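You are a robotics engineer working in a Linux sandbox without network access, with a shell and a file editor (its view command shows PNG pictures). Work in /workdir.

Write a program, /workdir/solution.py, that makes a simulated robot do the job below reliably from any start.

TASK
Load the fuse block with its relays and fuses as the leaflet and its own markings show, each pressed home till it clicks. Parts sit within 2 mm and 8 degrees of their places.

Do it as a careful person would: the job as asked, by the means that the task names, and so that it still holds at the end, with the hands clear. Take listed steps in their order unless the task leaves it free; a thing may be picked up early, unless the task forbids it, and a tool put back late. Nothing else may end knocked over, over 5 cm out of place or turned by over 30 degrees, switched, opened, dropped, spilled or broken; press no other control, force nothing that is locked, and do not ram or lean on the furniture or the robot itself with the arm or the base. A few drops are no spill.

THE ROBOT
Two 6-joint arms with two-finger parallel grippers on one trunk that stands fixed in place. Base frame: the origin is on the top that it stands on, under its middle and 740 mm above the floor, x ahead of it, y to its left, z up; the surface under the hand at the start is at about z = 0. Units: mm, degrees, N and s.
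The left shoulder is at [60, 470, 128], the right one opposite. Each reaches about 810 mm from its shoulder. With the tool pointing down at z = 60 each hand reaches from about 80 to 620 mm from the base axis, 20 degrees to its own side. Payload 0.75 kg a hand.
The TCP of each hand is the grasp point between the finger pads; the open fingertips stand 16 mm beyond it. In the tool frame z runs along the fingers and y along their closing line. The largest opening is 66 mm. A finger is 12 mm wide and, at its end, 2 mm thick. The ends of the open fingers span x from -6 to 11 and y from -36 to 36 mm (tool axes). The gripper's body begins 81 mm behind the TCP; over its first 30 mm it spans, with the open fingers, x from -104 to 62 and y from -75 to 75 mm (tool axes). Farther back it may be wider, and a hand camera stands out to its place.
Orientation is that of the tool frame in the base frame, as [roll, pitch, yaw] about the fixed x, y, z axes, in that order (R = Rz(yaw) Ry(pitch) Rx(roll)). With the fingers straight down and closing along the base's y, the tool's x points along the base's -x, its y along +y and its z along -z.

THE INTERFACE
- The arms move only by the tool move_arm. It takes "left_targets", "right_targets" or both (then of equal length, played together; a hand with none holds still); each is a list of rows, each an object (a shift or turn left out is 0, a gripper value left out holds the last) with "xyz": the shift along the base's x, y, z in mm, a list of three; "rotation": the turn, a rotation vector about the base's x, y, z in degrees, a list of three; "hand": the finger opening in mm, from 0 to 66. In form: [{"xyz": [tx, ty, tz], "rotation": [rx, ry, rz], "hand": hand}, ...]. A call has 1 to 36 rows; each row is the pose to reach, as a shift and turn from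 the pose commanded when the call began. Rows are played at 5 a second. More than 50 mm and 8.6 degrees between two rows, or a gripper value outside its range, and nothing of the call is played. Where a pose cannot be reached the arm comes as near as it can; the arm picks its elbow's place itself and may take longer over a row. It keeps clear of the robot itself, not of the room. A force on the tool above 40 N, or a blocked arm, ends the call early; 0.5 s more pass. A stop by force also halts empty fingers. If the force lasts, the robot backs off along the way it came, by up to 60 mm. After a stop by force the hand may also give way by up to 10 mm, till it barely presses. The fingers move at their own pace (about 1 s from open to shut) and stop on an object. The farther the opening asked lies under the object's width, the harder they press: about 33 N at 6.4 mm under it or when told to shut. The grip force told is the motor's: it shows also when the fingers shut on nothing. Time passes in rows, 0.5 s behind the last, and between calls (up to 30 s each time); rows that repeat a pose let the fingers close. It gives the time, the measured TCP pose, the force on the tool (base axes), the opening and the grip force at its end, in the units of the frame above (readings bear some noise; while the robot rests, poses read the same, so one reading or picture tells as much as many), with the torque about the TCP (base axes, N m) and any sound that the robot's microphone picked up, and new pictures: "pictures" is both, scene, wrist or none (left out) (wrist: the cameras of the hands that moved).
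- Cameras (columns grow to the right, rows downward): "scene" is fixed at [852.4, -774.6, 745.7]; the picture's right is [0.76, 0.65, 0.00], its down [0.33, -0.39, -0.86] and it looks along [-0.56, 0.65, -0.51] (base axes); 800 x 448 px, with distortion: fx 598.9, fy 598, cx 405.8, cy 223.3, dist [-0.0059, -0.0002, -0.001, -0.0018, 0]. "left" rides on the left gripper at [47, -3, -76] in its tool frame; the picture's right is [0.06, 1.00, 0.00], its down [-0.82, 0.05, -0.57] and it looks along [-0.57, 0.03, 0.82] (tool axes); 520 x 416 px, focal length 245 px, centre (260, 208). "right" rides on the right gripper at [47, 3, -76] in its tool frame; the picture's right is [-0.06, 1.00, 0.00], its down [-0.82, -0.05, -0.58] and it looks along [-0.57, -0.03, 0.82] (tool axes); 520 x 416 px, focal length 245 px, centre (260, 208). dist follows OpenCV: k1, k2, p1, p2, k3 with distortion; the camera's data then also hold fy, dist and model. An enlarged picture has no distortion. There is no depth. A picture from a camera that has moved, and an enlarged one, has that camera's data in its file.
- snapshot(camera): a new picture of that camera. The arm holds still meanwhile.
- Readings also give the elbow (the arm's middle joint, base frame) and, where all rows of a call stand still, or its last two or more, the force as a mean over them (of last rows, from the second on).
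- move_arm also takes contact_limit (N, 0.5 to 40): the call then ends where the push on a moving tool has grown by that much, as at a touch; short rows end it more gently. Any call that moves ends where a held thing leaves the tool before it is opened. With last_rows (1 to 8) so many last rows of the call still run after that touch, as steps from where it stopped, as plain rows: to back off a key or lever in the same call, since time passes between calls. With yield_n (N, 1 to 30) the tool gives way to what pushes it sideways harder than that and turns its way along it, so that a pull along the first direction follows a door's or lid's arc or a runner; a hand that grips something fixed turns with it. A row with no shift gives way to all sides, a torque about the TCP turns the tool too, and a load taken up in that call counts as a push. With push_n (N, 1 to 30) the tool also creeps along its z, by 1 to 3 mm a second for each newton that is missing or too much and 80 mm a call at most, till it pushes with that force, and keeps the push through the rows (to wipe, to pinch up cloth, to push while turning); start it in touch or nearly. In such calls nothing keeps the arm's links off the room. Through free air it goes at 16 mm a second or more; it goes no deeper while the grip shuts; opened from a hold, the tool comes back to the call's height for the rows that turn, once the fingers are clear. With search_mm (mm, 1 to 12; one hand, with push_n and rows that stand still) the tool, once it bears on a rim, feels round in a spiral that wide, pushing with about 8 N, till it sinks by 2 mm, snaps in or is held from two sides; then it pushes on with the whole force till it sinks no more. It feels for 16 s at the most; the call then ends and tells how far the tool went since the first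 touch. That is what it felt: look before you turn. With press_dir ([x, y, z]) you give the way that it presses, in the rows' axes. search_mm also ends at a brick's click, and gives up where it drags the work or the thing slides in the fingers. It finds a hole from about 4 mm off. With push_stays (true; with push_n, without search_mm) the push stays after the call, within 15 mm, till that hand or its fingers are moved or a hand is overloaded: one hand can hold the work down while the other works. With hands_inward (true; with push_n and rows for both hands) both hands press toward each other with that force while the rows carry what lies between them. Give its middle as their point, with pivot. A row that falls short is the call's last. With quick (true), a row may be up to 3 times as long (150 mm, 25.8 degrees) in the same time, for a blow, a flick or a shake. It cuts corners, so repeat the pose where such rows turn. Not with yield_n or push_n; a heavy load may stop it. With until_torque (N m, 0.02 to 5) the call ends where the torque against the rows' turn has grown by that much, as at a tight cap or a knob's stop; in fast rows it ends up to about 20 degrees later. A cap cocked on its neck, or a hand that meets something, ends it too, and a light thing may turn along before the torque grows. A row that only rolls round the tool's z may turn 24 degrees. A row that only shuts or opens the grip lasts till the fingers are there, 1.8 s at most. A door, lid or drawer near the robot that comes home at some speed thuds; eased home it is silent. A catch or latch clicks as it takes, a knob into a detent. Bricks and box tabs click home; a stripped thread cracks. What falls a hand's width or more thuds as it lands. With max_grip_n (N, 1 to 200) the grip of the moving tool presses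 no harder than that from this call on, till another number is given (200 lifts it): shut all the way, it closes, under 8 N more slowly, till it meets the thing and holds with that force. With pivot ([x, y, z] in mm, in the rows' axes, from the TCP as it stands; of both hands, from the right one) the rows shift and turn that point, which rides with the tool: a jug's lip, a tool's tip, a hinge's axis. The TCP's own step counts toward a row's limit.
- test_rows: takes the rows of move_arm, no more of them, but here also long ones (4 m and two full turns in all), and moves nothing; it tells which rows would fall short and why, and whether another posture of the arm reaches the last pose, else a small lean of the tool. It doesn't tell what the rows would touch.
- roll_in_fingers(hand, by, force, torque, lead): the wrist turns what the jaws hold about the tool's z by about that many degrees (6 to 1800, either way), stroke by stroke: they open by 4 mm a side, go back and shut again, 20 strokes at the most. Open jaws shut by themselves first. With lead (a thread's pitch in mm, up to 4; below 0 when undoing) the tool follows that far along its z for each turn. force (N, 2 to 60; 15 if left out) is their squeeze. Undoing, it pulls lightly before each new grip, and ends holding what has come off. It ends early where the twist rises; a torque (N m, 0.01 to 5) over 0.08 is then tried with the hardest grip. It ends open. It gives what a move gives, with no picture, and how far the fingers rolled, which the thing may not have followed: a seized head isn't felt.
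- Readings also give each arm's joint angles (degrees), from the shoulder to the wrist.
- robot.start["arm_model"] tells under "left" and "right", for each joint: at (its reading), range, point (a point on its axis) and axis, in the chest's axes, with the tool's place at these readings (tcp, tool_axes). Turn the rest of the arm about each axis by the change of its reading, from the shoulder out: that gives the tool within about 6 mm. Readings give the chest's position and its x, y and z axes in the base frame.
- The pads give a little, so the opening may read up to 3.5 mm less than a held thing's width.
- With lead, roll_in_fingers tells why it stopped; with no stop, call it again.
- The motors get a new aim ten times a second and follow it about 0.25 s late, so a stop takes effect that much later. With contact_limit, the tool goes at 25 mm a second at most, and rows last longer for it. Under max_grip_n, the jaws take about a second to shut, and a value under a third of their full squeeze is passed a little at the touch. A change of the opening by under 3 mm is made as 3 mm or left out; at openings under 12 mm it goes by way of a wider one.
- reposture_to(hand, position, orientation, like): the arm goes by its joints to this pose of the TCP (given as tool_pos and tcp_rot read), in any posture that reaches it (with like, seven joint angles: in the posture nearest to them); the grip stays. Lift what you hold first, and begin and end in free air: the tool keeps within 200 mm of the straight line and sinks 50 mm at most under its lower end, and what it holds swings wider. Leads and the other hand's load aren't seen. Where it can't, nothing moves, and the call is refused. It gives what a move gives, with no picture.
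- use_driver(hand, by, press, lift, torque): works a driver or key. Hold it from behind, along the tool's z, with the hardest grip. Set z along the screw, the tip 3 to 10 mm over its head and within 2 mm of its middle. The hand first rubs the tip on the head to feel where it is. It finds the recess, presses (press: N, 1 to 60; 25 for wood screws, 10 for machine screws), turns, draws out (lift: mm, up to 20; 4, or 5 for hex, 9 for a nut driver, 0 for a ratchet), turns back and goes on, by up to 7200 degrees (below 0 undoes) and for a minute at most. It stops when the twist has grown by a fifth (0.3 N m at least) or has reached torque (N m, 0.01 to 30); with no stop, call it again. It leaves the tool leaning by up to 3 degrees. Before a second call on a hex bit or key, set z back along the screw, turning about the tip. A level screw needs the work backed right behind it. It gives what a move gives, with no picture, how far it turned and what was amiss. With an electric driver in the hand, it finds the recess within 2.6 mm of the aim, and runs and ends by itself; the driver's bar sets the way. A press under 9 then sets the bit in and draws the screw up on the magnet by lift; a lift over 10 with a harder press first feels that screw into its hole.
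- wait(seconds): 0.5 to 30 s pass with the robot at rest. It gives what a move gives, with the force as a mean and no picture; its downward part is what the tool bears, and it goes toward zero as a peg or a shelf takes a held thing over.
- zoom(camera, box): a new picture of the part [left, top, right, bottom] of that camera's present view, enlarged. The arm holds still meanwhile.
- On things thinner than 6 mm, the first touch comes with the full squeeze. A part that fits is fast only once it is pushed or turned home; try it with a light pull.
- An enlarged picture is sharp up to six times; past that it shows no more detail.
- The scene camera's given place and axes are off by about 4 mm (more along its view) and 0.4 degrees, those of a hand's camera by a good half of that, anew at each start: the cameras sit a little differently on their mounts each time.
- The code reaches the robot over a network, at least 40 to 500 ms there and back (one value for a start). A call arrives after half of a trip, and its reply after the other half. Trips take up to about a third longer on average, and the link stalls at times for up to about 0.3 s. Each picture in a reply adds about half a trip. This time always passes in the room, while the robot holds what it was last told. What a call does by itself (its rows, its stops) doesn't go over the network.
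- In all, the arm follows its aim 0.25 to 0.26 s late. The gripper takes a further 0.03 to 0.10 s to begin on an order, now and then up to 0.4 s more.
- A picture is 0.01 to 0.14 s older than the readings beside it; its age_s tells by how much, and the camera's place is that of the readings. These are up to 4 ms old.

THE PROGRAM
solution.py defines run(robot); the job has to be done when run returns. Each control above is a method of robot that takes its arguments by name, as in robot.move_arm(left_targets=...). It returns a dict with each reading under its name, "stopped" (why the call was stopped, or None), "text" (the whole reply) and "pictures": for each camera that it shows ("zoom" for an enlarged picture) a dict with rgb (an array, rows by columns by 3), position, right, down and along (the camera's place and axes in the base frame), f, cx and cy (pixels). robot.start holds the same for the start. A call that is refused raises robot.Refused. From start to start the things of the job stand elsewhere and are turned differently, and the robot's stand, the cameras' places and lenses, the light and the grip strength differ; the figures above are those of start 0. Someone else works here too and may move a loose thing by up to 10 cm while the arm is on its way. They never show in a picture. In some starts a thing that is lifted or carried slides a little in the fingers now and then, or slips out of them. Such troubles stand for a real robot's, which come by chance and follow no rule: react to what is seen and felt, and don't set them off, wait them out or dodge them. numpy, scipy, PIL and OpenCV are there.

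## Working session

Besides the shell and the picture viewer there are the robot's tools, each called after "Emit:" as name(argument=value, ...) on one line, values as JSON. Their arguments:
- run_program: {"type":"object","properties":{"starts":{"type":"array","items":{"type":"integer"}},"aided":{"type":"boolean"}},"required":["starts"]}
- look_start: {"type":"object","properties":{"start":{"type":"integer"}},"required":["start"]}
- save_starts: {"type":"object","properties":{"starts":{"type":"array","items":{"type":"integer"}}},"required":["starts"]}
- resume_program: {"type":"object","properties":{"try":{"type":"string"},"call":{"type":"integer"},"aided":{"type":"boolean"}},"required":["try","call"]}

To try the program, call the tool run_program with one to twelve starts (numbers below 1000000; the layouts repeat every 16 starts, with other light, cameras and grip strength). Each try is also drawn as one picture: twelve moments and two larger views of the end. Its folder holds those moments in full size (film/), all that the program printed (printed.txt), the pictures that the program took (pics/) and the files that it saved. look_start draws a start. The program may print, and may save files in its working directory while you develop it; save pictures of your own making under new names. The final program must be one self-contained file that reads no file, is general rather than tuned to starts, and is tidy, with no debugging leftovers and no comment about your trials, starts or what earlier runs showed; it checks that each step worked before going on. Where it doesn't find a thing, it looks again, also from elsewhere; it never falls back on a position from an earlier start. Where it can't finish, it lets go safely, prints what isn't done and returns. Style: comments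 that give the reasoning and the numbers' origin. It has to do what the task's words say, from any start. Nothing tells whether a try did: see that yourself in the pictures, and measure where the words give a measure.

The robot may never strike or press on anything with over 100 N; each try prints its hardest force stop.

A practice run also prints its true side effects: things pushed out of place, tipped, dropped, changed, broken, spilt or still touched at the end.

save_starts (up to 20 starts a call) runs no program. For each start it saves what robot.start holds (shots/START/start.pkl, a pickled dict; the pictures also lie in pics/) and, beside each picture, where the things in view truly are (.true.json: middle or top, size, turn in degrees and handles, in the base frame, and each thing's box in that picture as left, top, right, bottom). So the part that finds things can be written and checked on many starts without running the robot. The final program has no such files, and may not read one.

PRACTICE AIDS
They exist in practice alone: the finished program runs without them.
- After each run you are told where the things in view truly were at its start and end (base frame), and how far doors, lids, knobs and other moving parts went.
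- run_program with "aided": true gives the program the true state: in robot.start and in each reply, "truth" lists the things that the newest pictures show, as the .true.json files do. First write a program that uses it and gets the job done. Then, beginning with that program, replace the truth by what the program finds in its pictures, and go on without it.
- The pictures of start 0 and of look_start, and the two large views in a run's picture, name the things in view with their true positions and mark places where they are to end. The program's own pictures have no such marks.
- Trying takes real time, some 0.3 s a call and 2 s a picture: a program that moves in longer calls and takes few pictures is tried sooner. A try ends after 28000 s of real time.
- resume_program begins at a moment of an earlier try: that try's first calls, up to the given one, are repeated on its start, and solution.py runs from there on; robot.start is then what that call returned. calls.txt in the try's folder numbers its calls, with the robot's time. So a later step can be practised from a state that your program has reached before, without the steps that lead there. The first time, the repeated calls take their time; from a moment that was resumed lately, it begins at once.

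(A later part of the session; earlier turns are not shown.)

View /workdir/runs/002_start1/pics/000_scene.png

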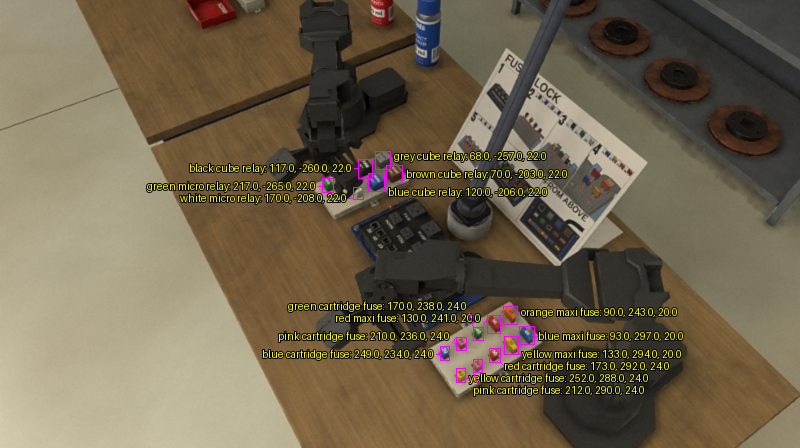

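```bash
cd /workdir; mkdir -p tmp; cat > tmp/mont.py <<'E'
import pickle,numpy as np,cv2,json
ims=[]
for s in range(16):
    d=pickle.load(open(f'shots/{s}/start.pkl','rb'))
    p=d['pictures']['scene']
    im=p['rgb'][:,:,::-1].copy()
    cv2.putText(im,str(s),(5,30),0,1,(0,255,255),2)
    ims.append(im)
    print(s,p['position'],p['f'],im.shape,d['left_tool_pos'],d['right_tool_pos'],d['chest position'], [d['pictures'][c]['f'] for c in ('left','right')])
for k in range(4):
    a=ims[4*k:4*k+4]
    cv2.imwrite(f'tmp/m{k}.png',np.vstack([np.hstack(a[:2]),np.hstack(a[2:])]))
for s in range(16):
    t=json.load(open(f'shots/{s}/pics/000_scene.true.json'))
    print(s)
    for x in t['things']: print('   ',x['name'],x['centre'],x['size'],x['yaw'],x['foot_top_z'],{k:v for k,v in x.items() if k not in('name','centre','size','yaw','tilt','foot_top_z','box')})
E
python3 tmp/mont.py
```

```text
0 [ 852.4 -774.6  745.7] 598.9 (448, 800, 3) [336.0, 112.2, 225.9] [321.7, -150.1, 246.7] [-0.0, 0.1, 128.0] [245.0, 245.0]
1 [ 592.4  587.5 1110.8] 598.9 (448, 800, 3) [355.8, 220.1, 225.7] [279.8, -76.7, 255.2] [0.0, 0.0, 127.8] [245.0, 245.0]
2 [-211.7  352.3  799. ] 492.4 (448, 800, 3) [352.2, 40.9, 224.6] [299.5, -190.0, 296.7] [0.0, -0.3, 128.0] [245.0, 245.0]
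3 [355.9 534.2 761.7] 460.5 (448, 800, 3) [343.8, 86.3, 248.9] [338.9, -245.1, 226.3] [-0.1, -0.0, 128.0] [245.0, 245.0]
4 [-222.1  550.6  584.3] 520.5 (448, 800, 3) [349.0, 64.2, 224.5] [358.2, -216.5, 226.1] [0.1, 0.1, 128.1] [245.0, 245.0]
5 [105.  337.  808.5] 548.0 (448, 800, 3) [290.4, -0.8, 228.2] [293.1, -352.9, 342.6] [-0.1, 0.1, 127.8] [245.0, 245.0]
6 [-294.5 -442.1  728.1] 580.4 (448, 800, 3) [395.9, 469.7, 261.6] [379.6, -346.1, 266.1] [-0.2, -0.0, 128.0] [245.0, 245.0]
7 [-133.3  437.6 1111.5] 598.9 (448, 800, 3) [289.7, 13.8, 224.3] [369.4, -331.1, 253.2] [0.1, 0.2, 127.8] [245.0, 245.0]
8 [-244.5  299.5  816.7] 491.5 (448, 800, 3) [350.5, 52.4, 223.4] [333.1, -253.5, 255.6] [-0.1, -0.0, 128.0] [245.0, 245.0]
9 [ 430.7  253.6 1297.3] 598.9 (448, 800, 3) [272.6, 101.1, 282.8] [327.6, -136.3, 274.6] [0.1, 0.1, 127.9] [245.0, 245.0]
10 [-267.3  299.2  799.7] 513.0 (448, 800, 3) [289.2, 23.4, 224.3] [387.4, -415.6, 262.3] [0.0, 0.1, 128.2] [245.0, 245.0]
11 [-190.4  252.9  858.7] 533.7 (448, 800, 3) [339.2, 102.4, 223.7] [346.7, -234.4, 226.1] [-0.0, 0.0, 128.1] [245.0, 245.0]
12 [-270.7 -446.8  766. ] 535.7 (448, 800, 3) [344.7, 83.4, 223.9] [334.3, -251.9, 278.2] [-0.1, -0.0, 128.1] [245.0, 245.0]
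13 [ -351.  -1050.6  1307.9] 598.9 (448, 800, 3) [290.2, 7.2, 224.5] [421.3, -374.6, 249.7] [0.1, 0.1, 128.0] [245.0, 245.0]
14 [-281.4 -414.6  884.9] 491.4 (448, 800, 3) [395.6, 470.8, 249.0] [343.6, -405.6, 253.7] [-0.1, 0.1, 127.9] [245.0, 245.0]
15 [ 768.2  882.  1357.1] 598.9 (448, 800, 3) [309.9, 172.0, 271.7] [343.3, -85.9, 224.5] [0.1, 0.1, 128.2] [245.0, 245.0]
0
    black cube relay [127.0, -294.0, 22.0] [28.0, 28.0, 37.0] 89.0 [3.0, 40.0] {}
    grey cube relay [77.0, -292.0, 22.0] [28.0, 28.0, 37.0] 89.0 [3.0, 40.0] {}
    blue cube relay [128.0, -240.0, 22.0] [28.0, 28.0, 37.0] 89.0 [3.0, 40.0] {}
    brown cube relay [78.0, -238.0, 22.0] [28.0, 28.0, 37.0] 89.0 [3.0, 40.0] {}
    white micro relay [178.0, -241.0, 22.0] [23.0, 16.0, 37.0] 89.0 [3.0, 40.0] {}
    green micro relay [227.0, -296.0, 22.0] [23.0, 16.0, 37.0] 89.0 [3.0, 40.0] {}
    black micro relay [177.0, -295.0, 22.0] [23.0, 16.0, 37.0] 89.0 [3.0, 40.0] {}
    red maxi fuse [124.0, 207.0, 20.0] [29.0, 9.0, 33.0] 89.0 [3.0, 36.0] {}
    orange maxi fuse [84.0, 208.0, 20.0] [29.0, 9.0, 33.0] 89.0 [3.0, 36.0] {}
    yellow maxi fuse [125.0, 261.0, 20.0] [29.0, 9.0, 33.0] 89.0 [3.0, 36.0] {}
    blue maxi fuse [85.0, 262.0, 20.0] [29.0, 9.0, 33.0] 89.0 [3.0, 36.0] {}
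    pink cartridge fuse [204.0, 205.0, 24.0] [14.0, 12.0, 27.0] 89.0 [10.0, 37.0] {}
    green cartridge fuse [164.0, 206.0, 24.0] [14.0, 12.0, 27.0] 89.0 [10.0, 37.0] {}
    blue cartridge fuse [244.0, 204.0, 24.0] [14.0, 12.0, 27.0] 89.0 [10.0, 37.0] {}
    red cartridge fuse [165.0, 260.0, 24.0] [14.0, 12.0, 27.0] 89.0 [10.0, 37.0] {}
    yellow cartridge fuse [245.0, 258.0, 24.0] [14.0, 12.0, 27.0] 89.0 [10.0, 37.0] {}
1
    black cube relay [117.0, -260.0, 22.0] [28.0, 28.0, 37.0] 87.0 [3.0, 40.0] {}
    grey cube relay [68.0, -257.0, 22.0] [28.0, 28.0, 37.0] 87.0 [3.0, 40.0] {}
    blue cube relay [120.0, -206.0, 22.0] [28.0, 28.0, 37.0] 87.0 [3.0, 40.0] {}
    brown cube relay [70.0, -203.0, 22.0] [28.0, 28.0, 37.0] 87.0 [3.0, 40.0] {}
    white micro relay [170.0, -208.0, 22.0] [23.0, 16.0, 37.0] 87.0 [3.0, 40.0] {}
    green micro relay [217.0, -265.0, 22.0] [23.0, 16.0, 37.0] 87.0 [3.0, 40.0] {}
    red maxi fuse [130.0, 241.0, 20.0] [29.0, 9.0, 33.0] 87.0 [3.0, 36.0] {}
    orange maxi fuse [90.0, 243.0, 20.0] [29.0, 9.0, 33.0] 87.0 [3.0, 36.0] {}
    yellow maxi fuse [133.0, 294.0, 20.0] [29.0, 9.0, 33.0] 87.0 [3.0, 36.0] {}
    blue maxi fuse [93.0, 297.0, 20.0] [29.0, 9.0, 33.0] 87.0 [3.0, 36.0] {}
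    pink cartridge fuse [210.0, 236.0, 24.0] [14.0, 12.0, 27.0] 87.0 [10.0, 37.0] {}
    green cartridge fuse [170.0, 238.0, 24.0] [14.0, 12.0, 27.0] 87.0 [10.0, 37.0] {}
    blue cartridge fuse [249.0, 234.0, 24.0] [14.0, 12.0, 27.0] 87.0 [10.0, 37.0] {}
    red cartridge fuse [173.0, 292.0, 24.0] [14.0, 12.0, 27.0] 87.0 [10.0, 37.0] {}
    yellow cartridge fuse [252.0, 288.0, 24.0] [14.0, 12.0, 27.0] 87.0 [10.0, 37.0] {}
    pink cartridge fuse [212.0, 290.0, 24.0] [14.0, 12.0, 27.0] 87.0 [10.0, 37.0] {}
2
    black cube relay [202.0, 227.0, 22.0] [28.0, 28.0, 37.0] -89.0 [3.0, 40.0] {}
    grey cube relay [252.0, 228.0, 22.0] [28.0, 28.0, 37.0] -89.0 [3.0, 40.0] {}
    blue cube relay [203.0, 173.0, 22.0] [28.0, 28.0, 37.0] -89.0 [3.0, 40.0] {}
    brown cube relay [253.0, 174.0, 22.0] [28.0, 28.0, 37.0] -89.0 [3.0, 40.0] {}
    white micro relay [153.0, 172.0, 22.0] [23.0, 16.0, 37.0] -89.0 [3.0, 40.0] {}
    green micro relay [102.0, 226.0, 22.0] [23.0, 16.0, 37.0] -89.0 [3.0, 40.0] {}
    black micro relay [152.0, 226.0, 22.0] [23.0, 16.0, 37.0] -89.0 [3.0, 40.0] {}
    red maxi fuse [224.0, -273.0, 20.0] [29.0, 9.0, 33.0] -89.0 [3.0, 36.0] {}
    orange maxi fuse [264.0, -272.0, 20.0] [29.0, 9.0, 33.0] -89.0 [3.0, 36.0] {}
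    yellow maxi fuse [225.0, -327.0, 20.0] [29.0, 9.0, 33.0] -89.0 [3.0, 36.0] {}
    blue maxi fuse [265.0, -326.0, 20.0] [29.0, 9.0, 33.0] -89.0 [3.0, 36.0] {}
    pink cartridge fuse [144.0, -274.0, 24.0] [14.0, 12.0, 27.0] -89.0 [10.0, 37.0] {}
    green cartridge fuse [184.0, -273.0, 24.0] [14.0, 12.0, 27.0] -89.0 [10.0, 37.0] {}
    blue cartridge fuse [104.0, -274.0, 24.0] [14.0, 12.0, 27.0] -89.0 [10.0, 37.0] {}
    red cartridge fuse [185.0, -327.0, 24.0] [14.0, 12.0, 27.0] -89.0 [10.0, 37.0] {}
    yellow cartridge fuse [105.0, -328.0, 24.0] [14.0, 12.0, 27.0] -89.0 [10.0, 37.0] {}
3
    black cube relay [113.0, -300.0, 22.0] [28.0, 28.0, 37.0] 85.0 [3.0, 40.0] {}
    grey cube relay [63.0, -296.0, 22.0] [28.0, 28.0, 37.0] 85.0 [3.0, 40.0] {}
    blue cube relay [117.0, -247.0, 22.0] [28.0, 28.0, 37.0] 85.0 [3.0, 40.0] {}
    brown cube relay [67.0, -242.0, 22.0] [28.0, 28.0, 37.0] 85.0 [3.0, 40.0] {}
    black micro relay [162.0, -304.0, 22.0] [23.0, 16.0, 37.0] 85.0 [3.0, 40.0] {}
    red maxi fuse [139.0, 199.0, 20.0] [29.0, 9.0, 33.0] 85.0 [3.0, 36.0] {}
    orange maxi fuse [99.0, 202.0, 20.0] [29.0, 9.0, 33.0] 85.0 [3.0, 36.0] {}
    yellow maxi fuse [143.0, 253.0, 20.0] [29.0, 9.0, 33.0] 85.0 [3.0, 36.0] {}
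    blue maxi fuse [103.0, 256.0, 20.0] [29.0, 9.0, 33.0] 85.0 [3.0, 36.0] {}
    pink cartridge fuse [218.0, 193.0, 24.0] [14.0, 12.0, 27.0] 85.0 [10.0, 37.0] {}
    green cartridge fuse [179.0, 196.0, 24.0] [14.0, 12.0, 27.0] 85.0 [10.0, 37.0] {}
    blue cartridge fuse [258.0, 189.0, 24.0] [14.0, 12.0, 27.0] 85.0 [10.0, 37.0] {}
    red cartridge fuse [183.0, 250.0, 24.0] [14.0, 12.0, 27.0] 85.0 [10.0, 37.0] {}
    yellow cartridge fuse [263.0, 243.0, 24.0] [14.0, 12.0, 27.0] 85.0 [10.0, 37.0] {}
    pink cartridge fuse [223.0, 246.0, 24.0] [14.0, 12.0, 27.0] 85.0 [10.0, 37.0] {}
4
    black cube relay [205.0, 229.0, 22.0] [28.0, 28.0, 37.0] -83.0 [3.0, 40.0] {}
    grey cube relay [255.0, 234.0, 22.0] [28.0, 28.0, 37.0] -83.0 [3.0, 40.0] {}
    blue cube relay [211.0, 175.0, 22.0] [28.0, 28.0, 37.0] -83.0 [3.0, 40.0] {}
    brown cube relay [261.0, 181.0, 22.0] [28.0, 28.0, 37.0] -83.0 [3.0, 40.0] {}
    white micro relay [162.0, 169.0, 22.0] [23.0, 16.0, 37.0] -83.0 [3.0, 40.0] {}
    green micro relay [106.0, 217.0, 22.0] [23.0, 16.0, 37.0] -83.0 [3.0, 40.0] {}
    black micro relay [155.0, 223.0, 22.0] [23.0, 16.0, 37.0] -83.0 [3.0, 40.0] {}
    red maxi fuse [277.0, -267.0, 20.0] [29.0, 9.0, 33.0] -83.0 [3.0, 36.0] {}
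    orange maxi fuse [317.0, -262.0, 20.0] [29.0, 9.0, 33.0] -83.0 [3.0, 36.0] {}
    yellow maxi fuse [283.0, -320.0, 20.0] [29.0, 9.0, 33.0] -83.0 [3.0, 36.0] {}
    blue maxi fuse [323.0, -316.0, 20.0] [29.0, 9.0, 33.0] -83.0 [3.0, 36.0] {}
    pink cartridge fuse [197.0, -276.0, 24.0] [14.0, 12.0, 27.0] -83.0 [10.0, 37.0] {}
    green cartridge fuse [237.0, -271.0, 24.0] [14.0, 12.0, 27.0] -83.0 [10.0, 37.0] {}
    blue cartridge fuse [158.0, -280.0, 24.0] [14.0, 12.0, 27.0] -83.0 [10.0, 37.0] {}
    red cartridge fuse [243.0, -325.0, 24.0] [14.0, 12.0, 27.0] -83.0 [10.0, 37.0] {}
    yellow cartridge fuse [164.0, -334.0, 24.0] [14.0, 12.0, 27.0] -83.0 [10.0, 37.0] {}
5
    black cube relay [379.0, 118.0, 22.0] [28.0, 28.0, 37.0] -97.0 [3.0, 40.0] {}
    grey cube relay [428.0, 112.0, 22.0] [28.0, 28.0, 37.0] -97.0 [3.0, 40.0] {}
    blue cube relay [372.0, 64.0, 22.0] [28.0, 28.0, 37.0] -97.0 [3.0, 40.0] {}
    brown cube relay [422.0, 58.0, 22.0] [28.0, 28.0, 37.0] -97.0 [3.0, 40.0] {}
    white micro relay [323.0, 70.0, 22.0] [23.0, 16.0, 37.0] -97.0 [3.0, 40.0] {}
    green micro relay [279.0, 129.0, 22.0] [23.0, 16.0, 37.0] -97.0 [3.0, 40.0] {}
    black micro relay [329.0, 124.0, 22.0] [23.0, 16.0, 37.0] -97.0 [3.0, 40.0] {}
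    red maxi fuse [336.0, -380.0, 20.0] [29.0, 9.0, 33.0] -97.0 [3.0, 36.0] {}
    orange maxi fuse [375.0, -385.0, 20.0] [29.0, 9.0, 33.0] -97.0 [3.0, 36.0] {}
    yellow maxi fuse [329.0, -434.0, 20.0] [29.0, 9.0, 33.0] -97.0 [3.0, 36.0] {}
    blue maxi fuse [369.0, -439.0, 20.0] [29.0, 9.0, 33.0] -97.0 [3.0, 36.0] {}
    pink cartridge fuse [256.0, -371.0, 24.0] [14.0, 12.0, 27.0] -97.0 [10.0, 37.0] {}
    green cartridge fuse [296.0, -376.0, 24.0] [14.0, 12.0, 27.0] -97.0 [10.0, 37.0] {}
    blue cartridge fuse [216.0, -367.0, 24.0] [14.0, 12.0, 27.0] -97.0 [10.0, 37.0] {}
    red cartridge fuse [290.0, -429.0, 24.0] [14.0, 12.0, 27.0] -97.0 [10.0, 37.0] {}
    yellow cartridge fuse [210.0, -420.0, 24.0] [14.0, 12.0, 27.0] -97.0 [10.0, 37.0] {}
6
    black cube relay [381.0, 128.0, 22.0] [28.0, 28.0, 37.0] -95.0 [3.0, 40.0] {}
    grey cube relay [431.0, 124.0, 22.0] [28.0, 28.0, 37.0] -95.0 [3.0, 40.0] {}
    blue cube relay [377.0, 74.0, 22.0] [28.0, 28.0, 37.0] -95.0 [3.0, 40.0] {}
    brown cube relay [426.0, 70.0, 22.0] [28.0, 28.0, 37.0] -95.0 [3.0, 40.0] {}
    white micro relay [327.0, 78.0, 22.0] [23.0, 16.0, 37.0] -95.0 [3.0, 40.0] {}
    green micro relay [282.0, 136.0, 22.0] [23.0, 16.0, 37.0] -95.0 [3.0, 40.0] {}
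    black micro relay [331.0, 132.0, 22.0] [23.0, 16.0, 37.0] -95.0 [3.0, 40.0] {}
    red maxi fuse [354.0, -372.0, 20.0] [29.0, 9.0, 33.0] -95.0 [3.0, 36.0] {}
    orange maxi fuse [394.0, -375.0, 20.0] [29.0, 9.0, 33.0] -95.0 [3.0, 36.0] {}
    yellow maxi fuse [349.0, -425.0, 20.0] [29.0, 9.0, 33.0] -95.0 [3.0, 36.0] {}
    blue maxi fuse [389.0, -429.0, 20.0] [29.0, 9.0, 33.0] -95.0 [3.0, 36.0] {}
    pink cartridge fuse [274.0, -365.0, 24.0] [14.0, 12.0, 27.0] -95.0 [10.0, 37.0] {}
    green cartridge fuse [314.0, -368.0, 24.0] [14.0, 12.0, 27.0] -95.0 [10.0, 37.0] {}
    blue cartridge fuse [234.0, -361.0, 24.0] [14.0, 12.0, 27.0] -95.0 [10.0, 37.0] {}
    red cartridge fuse [309.0, -422.0, 24.0] [14.0, 12.0, 27.0] -95.0 [10.0, 37.0] {}
    yellow cartridge fuse [230.0, -415.0, 24.0] [14.0, 12.0, 27.0] -95.0 [10.0, 37.0] {}
7
    black cube relay [365.0, 158.0, 22.0] [28.0, 28.0, 37.0] -92.0 [3.0, 40.0] {}
    grey cube relay [415.0, 156.0, 22.0] [28.0, 28.0, 37.0] -92.0 [3.0, 40.0] {}
    blue cube relay [363.0, 104.0, 22.0] [28.0, 28.0, 37.0] -92.0 [3.0, 40.0] {}
    brown cube relay [413.0, 102.0, 22.0] [28.0, 28.0, 37.0] -92.0 [3.0, 40.0] {}
    white micro relay [313.0, 105.0, 22.0] [23.0, 16.0, 37.0] -92.0 [3.0, 40.0] {}
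    green micro relay [265.0, 160.0, 22.0] [23.0, 16.0, 37.0] -92.0 [3.0, 40.0] {}
    black micro relay [315.0, 159.0, 22.0] [23.0, 16.0, 37.0] -92.0 [3.0, 40.0] {}
    red maxi fuse [366.0, -343.0, 20.0] [29.0, 9.0, 33.0] -92.0 [3.0, 36.0] {}
    orange maxi fuse [406.0, -344.0, 20.0] [29.0, 9.0, 33.0] -92.0 [3.0, 36.0] {}
    yellow maxi fuse [364.0, -397.0, 20.0] [29.0, 9.0, 33.0] -92.0 [3.0, 36.0] {}
    blue maxi fuse [404.0, -398.0, 20.0] [29.0, 9.0, 33.0] -92.0 [3.0, 36.0] {}
    pink cartridge fuse [286.0, -340.0, 24.0] [14.0, 12.0, 27.0] -92.0 [10.0, 37.0] {}
    green cartridge fuse [326.0, -341.0, 24.0] [14.0, 12.0, 27.0] -92.0 [10.0, 37.0] {}
    blue cartridge fuse [246.0, -339.0, 24.0] [14.0, 12.0, 27.0] -92.0 [10.0, 37.0] {}
    red cartridge fuse [324.0, -395.0, 24.0] [14.0, 12.0, 27.0] -92.0 [10.0, 37.0] {}
    yellow cartridge fuse [244.0, -393.0, 24.0] [14.0, 12.0, 27.0] -92.0 [10.0, 37.0] {}
8
    black cube relay [175.0, 245.0, 22.0] [28.0, 28.0, 37.0] -84.0 [3.0, 40.0] {}
    grey cube relay [225.0, 250.0, 22.0] [28.0, 28.0, 37.0] -84.0 [3.0, 40.0] {}
    blue cube relay [180.0, 191.0, 22.0] [28.0, 28.0, 37.0] -84.0 [3.0, 40.0] {}
    brown cube relay [230.0, 196.0, 22.0] [28.0, 28.0, 37.0] -84.0 [3.0, 40.0] {}
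    white micro relay [130.0, 186.0, 22.0] [23.0, 16.0, 37.0] -84.0 [3.0, 40.0] {}
    green micro relay [75.0, 235.0, 22.0] [23.0, 16.0, 37.0] -84.0 [3.0, 40.0] {}
    black micro relay [125.0, 240.0, 22.0] [23.0, 16.0, 37.0] -84.0 [3.0, 40.0] {}
    red maxi fuse [239.0, -251.0, 20.0] [29.0, 9.0, 33.0] -84.0 [3.0, 36.0] {}
    orange maxi fuse [279.0, -247.0, 20.0] [29.0, 9.0, 33.0] -84.0 [3.0, 36.0] {}
    yellow maxi fuse [244.0, -305.0, 20.0] [29.0, 9.0, 33.0] -84.0 [3.0, 36.0] {}
    blue maxi fuse [284.0, -301.0, 20.0] [29.0, 9.0, 33.0] -84.0 [3.0, 36.0] {}
    pink cartridge fuse [159.0, -259.0, 24.0] [14.0, 12.0, 27.0] -84.0 [10.0, 37.0] {}
    green cartridge fuse [199.0, -255.0, 24.0] [14.0, 12.0, 27.0] -84.0 [10.0, 37.0] {}
    blue cartridge fuse [119.0, -263.0, 24.0] [14.0, 12.0, 27.0] -84.0 [10.0, 37.0] {}
    red cartridge fuse [204.0, -309.0, 24.0] [14.0, 12.0, 27.0] -84.0 [10.0, 37.0] {}
    yellow cartridge fuse [125.0, -317.0, 24.0] [14.0, 12.0, 27.0] -84.0 [10.0, 37.0] {}
9
    black cube relay [131.0, -277.0, 22.0] [28.0, 28.0, 37.0] 90.0 [3.0, 40.0] {}
    grey cube relay [81.0, -277.0, 22.0] [28.0, 28.0, 37.0] 90.0 [3.0, 40.0] {}
    blue cube relay [131.0, -223.0, 22.0] [28.0, 28.0, 37.0] 90.0 [3.0, 40.0] {}
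    brown cube relay [81.0, -223.0, 22.0] [28.0, 28.0, 37.0] 90.0 [3.0, 40.0] {}
    white micro relay [181.0, -224.0, 22.0] [23.0, 16.0, 37.0] 90.0 [3.0, 40.0] {}
    green micro relay [231.0, -278.0, 22.0] [23.0, 16.0, 37.0] 90.0 [3.0, 40.0] {}
    black micro relay [181.0, -278.0, 22.0] [23.0, 16.0, 37.0] 90.0 [3.0, 40.0] {}
    red maxi fuse [119.0, 223.0, 20.0] [29.0, 9.0, 33.0] 90.0 [3.0, 36.0] {}
    yellow maxi fuse [120.0, 277.0, 20.0] [29.0, 9.0, 33.0] 90.0 [3.0, 36.0] {}
    pink cartridge fuse [199.0, 222.0, 24.0] [14.0, 12.0, 27.0] 90.0 [10.0, 37.0] {}
    green cartridge fuse [159.0, 223.0, 24.0] [14.0, 12.0, 27.0] 90.0 [10.0, 37.0] {}
    blue cartridge fuse [239.0, 222.0, 24.0] [14.0, 12.0, 27.0] 90.0 [10.0, 37.0] {}
    red cartridge fuse [160.0, 277.0, 24.0] [14.0, 12.0, 27.0] 90.0 [10.0, 37.0] {}
    yellow cartridge fuse [240.0, 276.0, 24.0] [14.0, 12.0, 27.0] 90.0 [10.0, 37.0] {}
    pink cartridge fuse [200.0, 276.0, 24.0] [14.0, 12.0, 27.0] 90.0 [10.0, 37.0] {}
10
    black cube relay [174.0, 207.0, 22.0] [28.0, 28.0, 37.0] -84.0 [3.0, 40.0] {}
    grey cube relay [224.0, 213.0, 22.0] [28.0, 28.0, 37.0] -84.0 [3.0, 40.0] {}
    blue cube relay [180.0, 154.0, 22.0] [28.0, 28.0, 37.0] -84.0 [3.0, 40.0] {}
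    brown cube relay [230.0, 159.0, 22.0] [28.0, 28.0, 37.0] -84.0 [3.0, 40.0] {}
    white micro relay [130.0, 148.0, 22.0] [23.0, 16.0, 37.0] -84.0 [3.0, 40.0] {}
    green micro relay [75.0, 197.0, 22.0] [23.0, 16.0, 37.0] -84.0 [3.0, 40.0] {}
    black micro relay [125.0, 202.0, 22.0] [23.0, 16.0, 37.0] -84.0 [3.0, 40.0] {}
    red maxi fuse [242.0, -288.0, 20.0] [29.0, 9.0, 33.0] -84.0 [3.0, 36.0] {}
    orange maxi fuse [281.0, -284.0, 20.0] [29.0, 9.0, 33.0] -84.0 [3.0, 36.0] {}
    yellow maxi fuse [247.0, -342.0, 20.0] [29.0, 9.0, 33.0] -84.0 [3.0, 36.0] {}
    blue maxi fuse [287.0, -338.0, 20.0] [29.0, 9.0, 33.0] -84.0 [3.0, 36.0] {}
    pink cartridge fuse [162.0, -297.0, 24.0] [14.0, 12.0, 27.0] -84.0 [10.0, 37.0] {}
    green cartridge fuse [202.0, -293.0, 24.0] [14.0, 12.0, 27.0] -84.0 [10.0, 37.0] {}
    blue cartridge fuse [122.0, -301.0, 24.0] [14.0, 12.0, 27.0] -84.0 [10.0, 37.0] {}
    red cartridge fuse [207.0, -346.0, 24.0] [14.0, 12.0, 27.0] -84.0 [10.0, 37.0] {}
    yellow cartridge fuse [128.0, -355.0, 24.0] [14.0, 12.0, 27.0] -84.0 [10.0, 37.0] {}
11
    black cube relay [200.0, 247.0, 22.0] [28.0, 28.0, 37.0] -84.0 [3.0, 40.0] {}
    grey cube relay [249.0, 252.0, 22.0] [28.0, 28.0, 37.0] -84.0 [3.0, 40.0] {}
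    blue cube relay [205.0, 193.0, 22.0] [28.0, 28.0, 37.0] -84.0 [3.0, 40.0] {}
    brown cube relay [255.0, 198.0, 22.0] [28.0, 28.0, 37.0] -84.0 [3.0, 40.0] {}
    white micro relay [155.0, 188.0, 22.0] [23.0, 16.0, 37.0] -84.0 [3.0, 40.0] {}
    green micro relay [100.0, 237.0, 22.0] [23.0, 16.0, 37.0] -84.0 [3.0, 40.0] {}
    black micro relay [150.0, 242.0, 22.0] [23.0, 16.0, 37.0] -84.0 [3.0, 40.0] {}
    red maxi fuse [264.0, -249.0, 20.0] [29.0, 9.0, 33.0] -84.0 [3.0, 36.0] {}
    orange maxi fuse [303.0, -245.0, 20.0] [29.0, 9.0, 33.0] -84.0 [3.0, 36.0] {}
    yellow maxi fuse [269.0, -303.0, 20.0] [29.0, 9.0, 33.0] -84.0 [3.0, 36.0] {}
    blue maxi fuse [309.0, -299.0, 20.0] [29.0, 9.0, 33.0] -84.0 [3.0, 36.0] {}
    pink cartridge fuse [184.0, -257.0, 24.0] [14.0, 12.0, 27.0] -84.0 [10.0, 37.0] {}
    green cartridge fuse [224.0, -253.0, 24.0] [14.0, 12.0, 27.0] -84.0 [10.0, 37.0] {}
    blue cartridge fuse [144.0, -261.0, 24.0] [14.0, 12.0, 27.0] -84.0 [10.0, 37.0] {}
    red cartridge fuse [229.0, -307.0, 24.0] [14.0, 12.0, 27.0] -84.0 [10.0, 37.0] {}
    yellow cartridge fuse [149.0, -315.0, 24.0] [14.0, 12.0, 27.0] -84.0 [10.0, 37.0] {}
12
    black cube relay [196.0, 228.0, 22.0] [28.0, 28.0, 37.0] -88.0 [3.0, 40.0] {}
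    grey cube relay [246.0, 230.0, 22.0] [28.0, 28.0, 37.0] -88.0 [3.0, 40.0] {}
    blue cube relay [198.0, 174.0, 22.0] [28.0, 28.0, 37.0] -88.0 [3.0, 40.0] {}
    brown cube relay [248.0, 176.0, 22.0] [28.0, 28.0, 37.0] -88.0 [3.0, 40.0] {}
    white micro relay [148.0, 172.0, 22.0] [23.0, 16.0, 37.0] -88.0 [3.0, 40.0] {}
    green micro relay [96.0, 224.0, 22.0] [23.0, 16.0, 37.0] -88.0 [3.0, 40.0] {}
    black micro relay [146.0, 226.0, 22.0] [23.0, 16.0, 37.0] -88.0 [3.0, 40.0] {}
    red maxi fuse [232.0, -271.0, 20.0] [29.0, 9.0, 33.0] -88.0 [3.0, 36.0] {}
    orange maxi fuse [272.0, -269.0, 20.0] [29.0, 9.0, 33.0] -88.0 [3.0, 36.0] {}
    yellow maxi fuse [234.0, -325.0, 20.0] [29.0, 9.0, 33.0] -88.0 [3.0, 36.0] {}
    blue maxi fuse [274.0, -323.0, 20.0] [29.0, 9.0, 33.0] -88.0 [3.0, 36.0] {}
    pink cartridge fuse [152.0, -274.0, 24.0] [14.0, 12.0, 27.0] -88.0 [10.0, 37.0] {}
    green cartridge fuse [192.0, -273.0, 24.0] [14.0, 12.0, 27.0] -88.0 [10.0, 37.0] {}
    blue cartridge fuse [112.0, -276.0, 24.0] [14.0, 12.0, 27.0] -88.0 [10.0, 37.0] {}
    red cartridge fuse [194.0, -326.0, 24.0] [14.0, 12.0, 27.0] -88.0 [10.0, 37.0] {}
    yellow cartridge fuse [114.0, -330.0, 24.0] [14.0, 12.0, 27.0] -88.0 [10.0, 37.0] {}
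13
    black cube relay [340.0, 159.0, 22.0] [28.0, 28.0, 37.0] -88.0 [3.0, 40.0] {}
    grey cube relay [390.0, 161.0, 22.0] [28.0, 28.0, 37.0] -88.0 [3.0, 40.0] {}
    blue cube relay [342.0, 105.0, 22.0] [28.0, 28.0, 37.0] -88.0 [3.0, 40.0] {}
    brown cube relay [392.0, 107.0, 22.0] [28.0, 28.0, 37.0] -88.0 [3.0, 40.0] {}
    white micro relay [292.0, 103.0, 22.0] [23.0, 16.0, 37.0] -88.0 [3.0, 40.0] {}
    green micro relay [240.0, 156.0, 22.0] [23.0, 16.0, 37.0] -88.0 [3.0, 40.0] {}
    black micro relay [290.0, 157.0, 22.0] [23.0, 16.0, 37.0] -88.0 [3.0, 40.0] {}
    red maxi fuse [373.0, -340.0, 20.0] [29.0, 9.0, 33.0] -88.0 [3.0, 36.0] {}
    orange maxi fuse [413.0, -338.0, 20.0] [29.0, 9.0, 33.0] -88.0 [3.0, 36.0] {}
    yellow maxi fuse [375.0, -394.0, 20.0] [29.0, 9.0, 33.0] -88.0 [3.0, 36.0] {}
    blue maxi fuse [415.0, -392.0, 20.0] [29.0, 9.0, 33.0] -88.0 [3.0, 36.0] {}
    pink cartridge fuse [293.0, -343.0, 24.0] [14.0, 12.0, 27.0] -88.0 [10.0, 37.0] {}
    green cartridge fuse [333.0, -341.0, 24.0] [14.0, 12.0, 27.0] -88.0 [10.0, 37.0] {}
    blue cartridge fuse [253.0, -344.0, 24.0] [14.0, 12.0, 27.0] -88.0 [10.0, 37.0] {}
    red cartridge fuse [335.0, -395.0, 24.0] [14.0, 12.0, 27.0] -88.0 [10.0, 37.0] {}
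    yellow cartridge fuse [255.0, -398.0, 24.0] [14.0, 12.0, 27.0] -88.0 [10.0, 37.0] {}
14
    black cube relay [225.0, 202.0, 22.0] [28.0, 28.0, 37.0] -96.0 [3.0, 40.0] {}
    grey cube relay [274.0, 197.0, 22.0] [28.0, 28.0, 37.0] -96.0 [3.0, 40.0] {}
    blue cube relay [219.0, 148.0, 22.0] [28.0, 28.0, 37.0] -96.0 [3.0, 40.0] {}
    brown cube relay [269.0, 143.0, 22.0] [28.0, 28.0, 37.0] -96.0 [3.0, 40.0] {}
    white micro relay [169.0, 154.0, 22.0] [23.0, 16.0, 37.0] -96.0 [3.0, 40.0] {}
    green micro relay [125.0, 212.0, 22.0] [23.0, 16.0, 37.0] -96.0 [3.0, 40.0] {}
    black micro relay [175.0, 207.0, 22.0] [23.0, 16.0, 37.0] -96.0 [3.0, 40.0] {}
    red maxi fuse [188.0, -297.0, 20.0] [29.0, 9.0, 33.0] -96.0 [3.0, 36.0] {}
    orange maxi fuse [228.0, -301.0, 20.0] [29.0, 9.0, 33.0] -96.0 [3.0, 36.0] {}
    yellow maxi fuse [183.0, -350.0, 20.0] [29.0, 9.0, 33.0] -96.0 [3.0, 36.0] {}
    blue maxi fuse [222.0, -355.0, 20.0] [29.0, 9.0, 33.0] -96.0 [3.0, 36.0] {}
    pink cartridge fuse [109.0, -288.0, 24.0] [14.0, 12.0, 27.0] -96.0 [10.0, 37.0] {}
    green cartridge fuse [148.0, -293.0, 24.0] [14.0, 12.0, 27.0] -96.0 [10.0, 37.0] {}
    blue cartridge fuse [69.0, -284.0, 24.0] [14.0, 12.0, 27.0] -96.0 [10.0, 37.0] {}
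    red cartridge fuse [143.0, -346.0, 24.0] [14.0, 12.0, 27.0] -96.0 [10.0, 37.0] {}
    yellow cartridge fuse [63.0, -338.0, 24.0] [14.0, 12.0, 27.0] -96.0 [10.0, 37.0] {}
15
    black cube relay [139.0, -254.0, 22.0] [28.0, 28.0, 37.0] 93.0 [3.0, 40.0] {}
    grey cube relay [89.0, -257.0, 22.0] [28.0, 28.0, 37.0] 93.0 [3.0, 40.0] {}
    blue cube relay [136.0, -200.0, 22.0] [28.0, 28.0, 37.0] 93.0 [3.0, 40.0] {}
    brown cube relay [86.0, -203.0, 22.0] [28.0, 28.0, 37.0] 93.0 [3.0, 40.0] {}
    white micro relay [186.0, -197.0, 22.0] [23.0, 16.0, 37.0] 93.0 [3.0, 40.0] {}
    black micro relay [189.0, -251.0, 22.0] [23.0, 16.0, 37.0] 93.0 [3.0, 40.0] {}
    red maxi fuse [94.0, 244.0, 20.0] [29.0, 9.0, 33.0] 93.0 [3.0, 36.0] {}
    orange maxi fuse [54.0, 242.0, 20.0] [29.0, 9.0, 33.0] 93.0 [3.0, 36.0] {}
    yellow maxi fuse [91.0, 298.0, 20.0] [29.0, 9.0, 33.0] 93.0 [3.0, 36.0] {}
    blue maxi fuse [51.0, 296.0, 20.0] [29.0, 9.0, 33.0] 93.0 [3.0, 36.0] {}
    pink cartridge fuse [174.0, 249.0, 24.0] [14.0, 12.0, 27.0] 93.0 [10.0, 37.0] {}
    green cartridge fuse [134.0, 247.0, 24.0] [14.0, 12.0, 27.0] 93.0 [10.0, 37.0] {}
    blue cartridge fuse [214.0, 251.0, 24.0] [14.0, 12.0, 27.0] 93.0 [10.0, 37.0] {}
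    red cartridge fuse [131.0, 300.0, 24.0] [14.0, 12.0, 27.0] 93.0 [10.0, 37.0] {}
    yellow cartridge fuse [211.0, 305.0, 24.0] [14.0, 12.0, 27.0] 93.0 [10.0, 37.0] {}
    pink cartridge fuse [171.0, 303.0, 24.0] [14.0, 12.0, 27.0] 93.0 [10.0, 37.0] {}
```

View /workdir/tmp/m0.png

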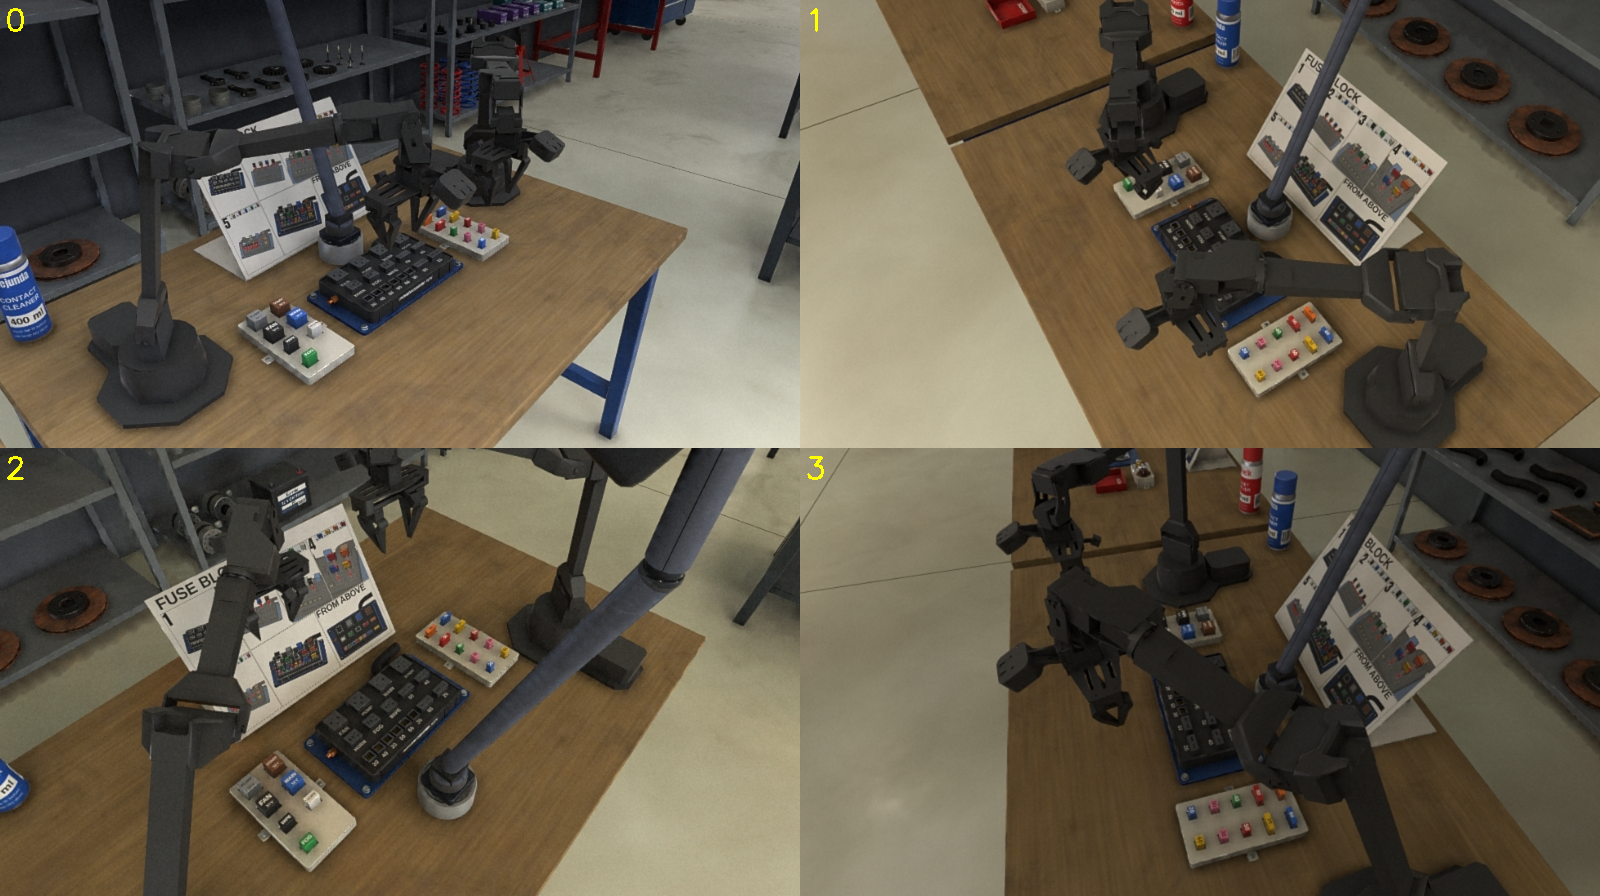

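View /workdir/tmp/m1.png

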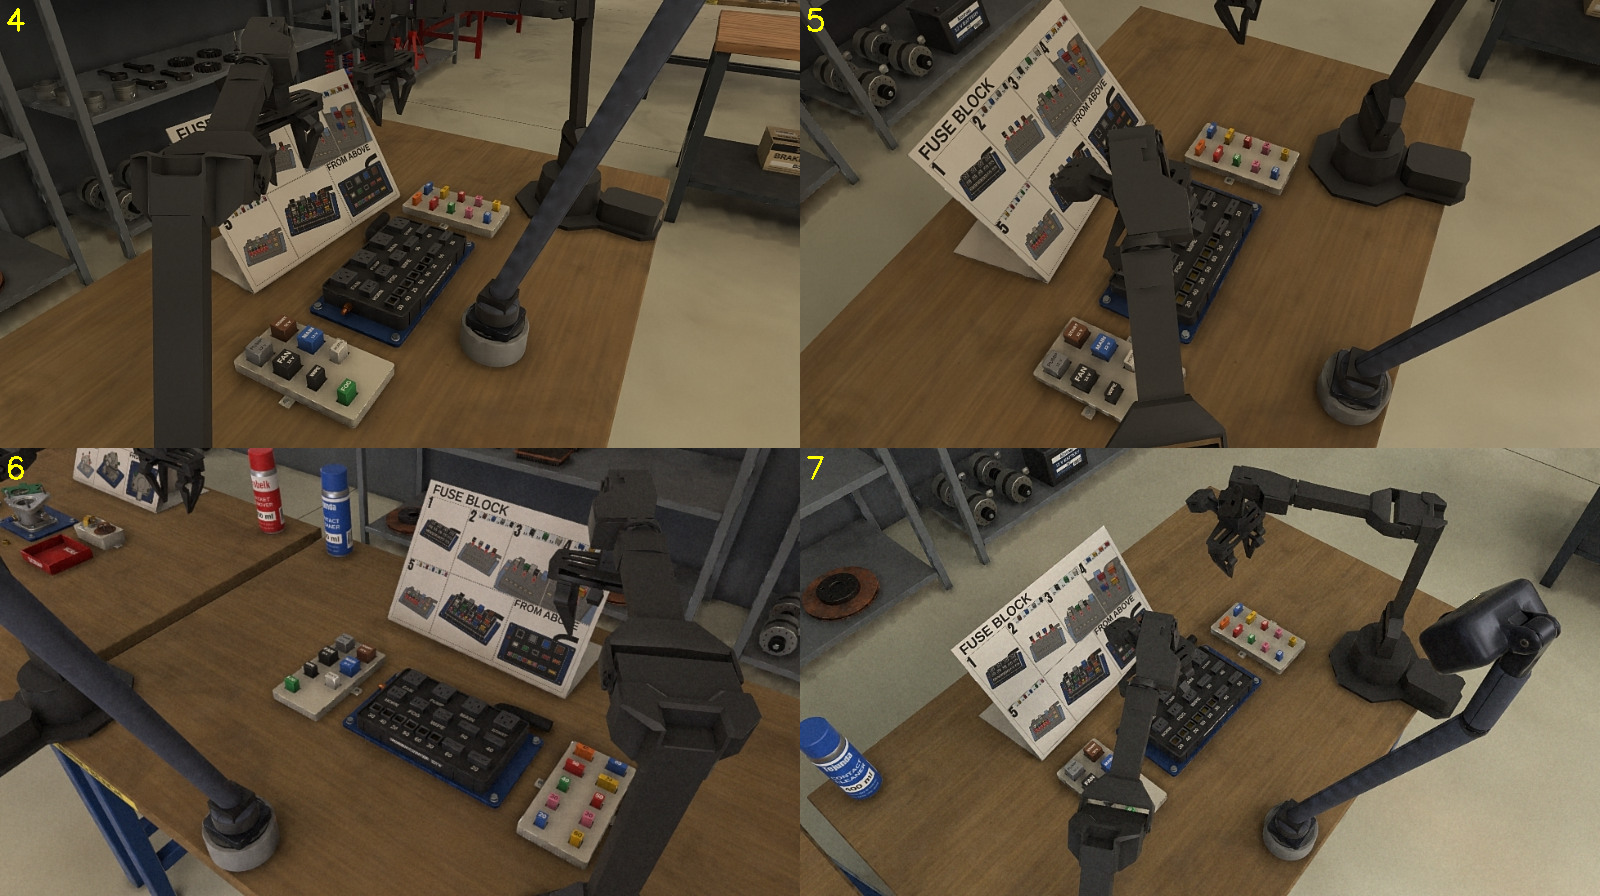

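View /workdir/tmp/m2.png

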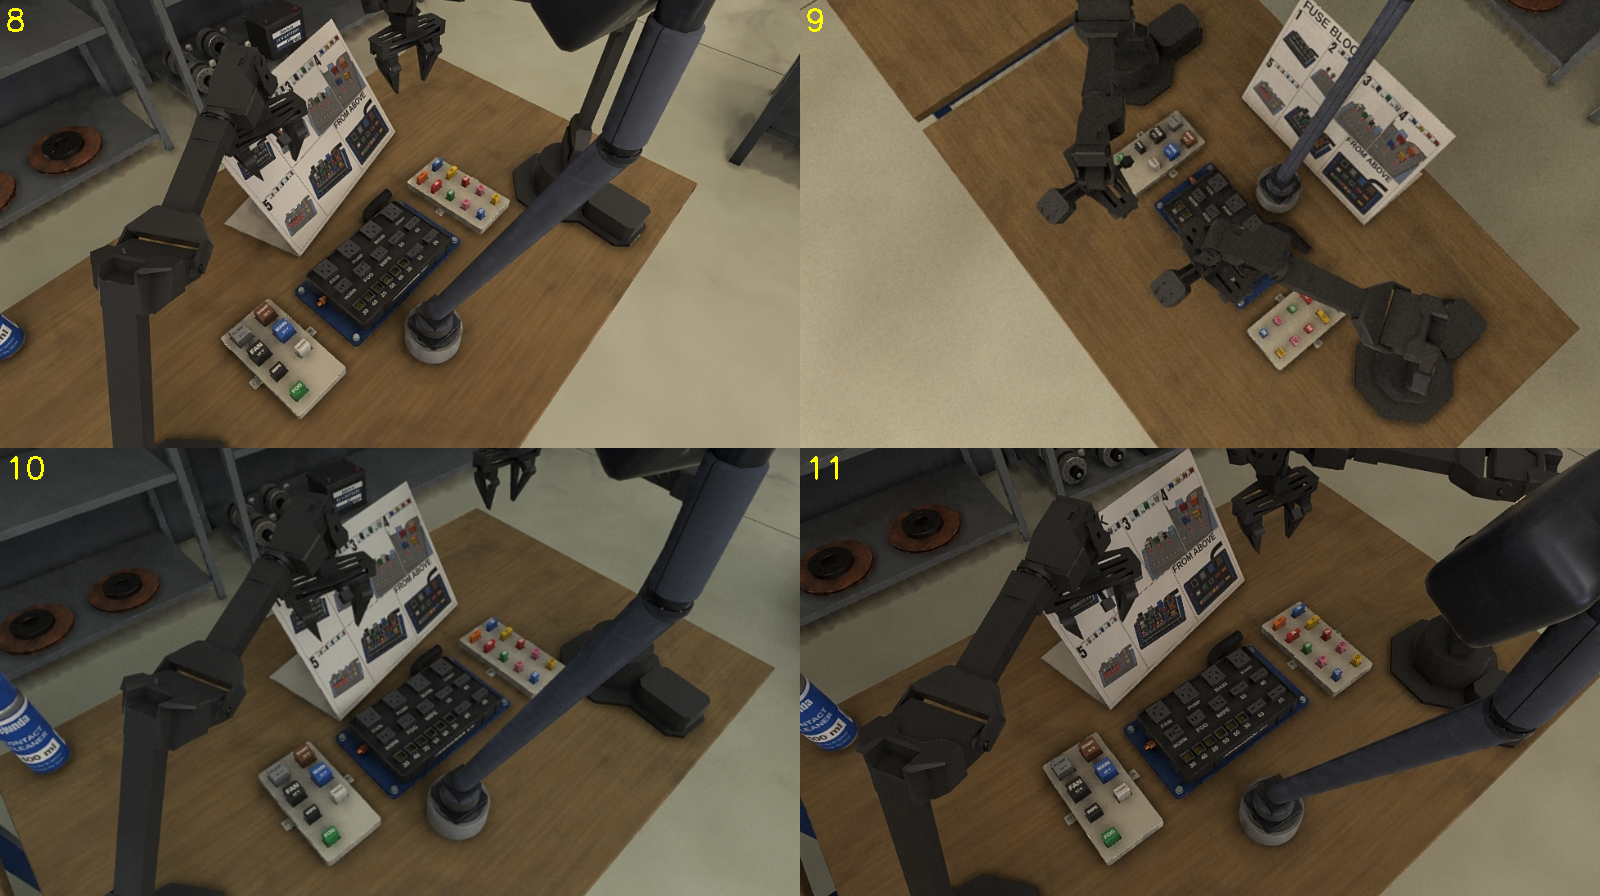

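View /workdir/tmp/m3.png

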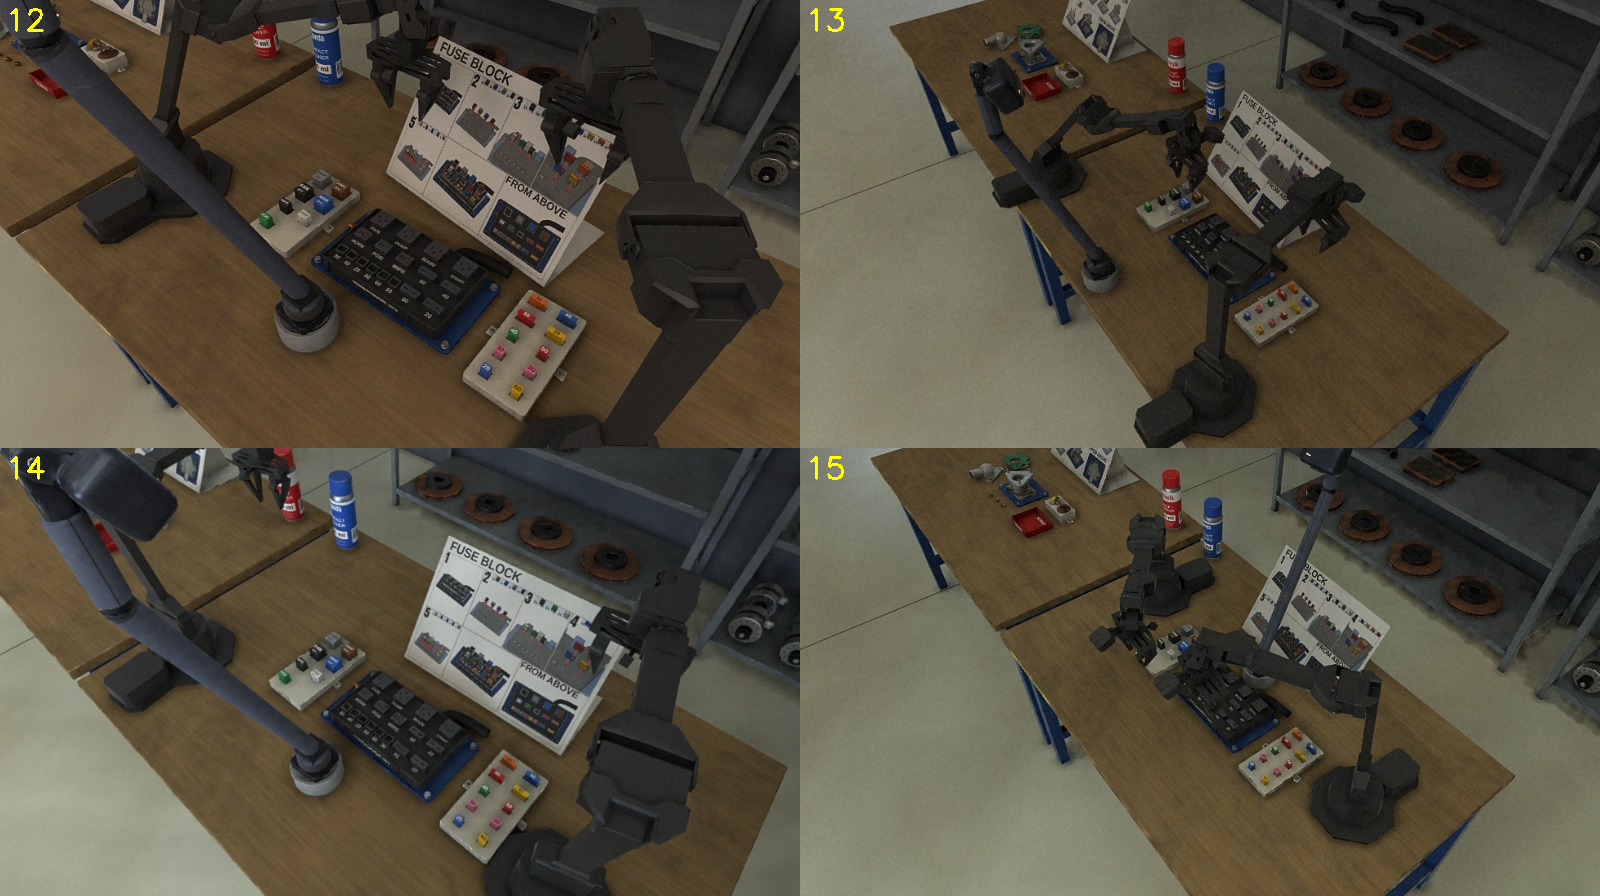

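```bash
cd /workdir; cat > solution.py <<'E'
import numpy as np, cv2, json
def run(robot):
    print(robot.start.keys())
    print(json.dumps(robot.start.get('truth'),indent=0)[:3000])
    print([m for m in dir(robot) if not m.startswith('_')])
    for box in ([400,80,620,260],[400,80,520,170],[480,100,600,190],[390,150,500,240],[470,170,590,260],[310,210,490,360],[320,220,420,300],[380,250,480,330],[260,170,370,260],[430,290,560,420]):
        r=robot.zoom(camera='scene',box=box)
        print(r['text'], {k:v for k,v in r['pictures']['zoom'].items() if k!='rgb'}, r['pictures']['zoom']['rgb'].shape)
E
```

```text
(no output)
```

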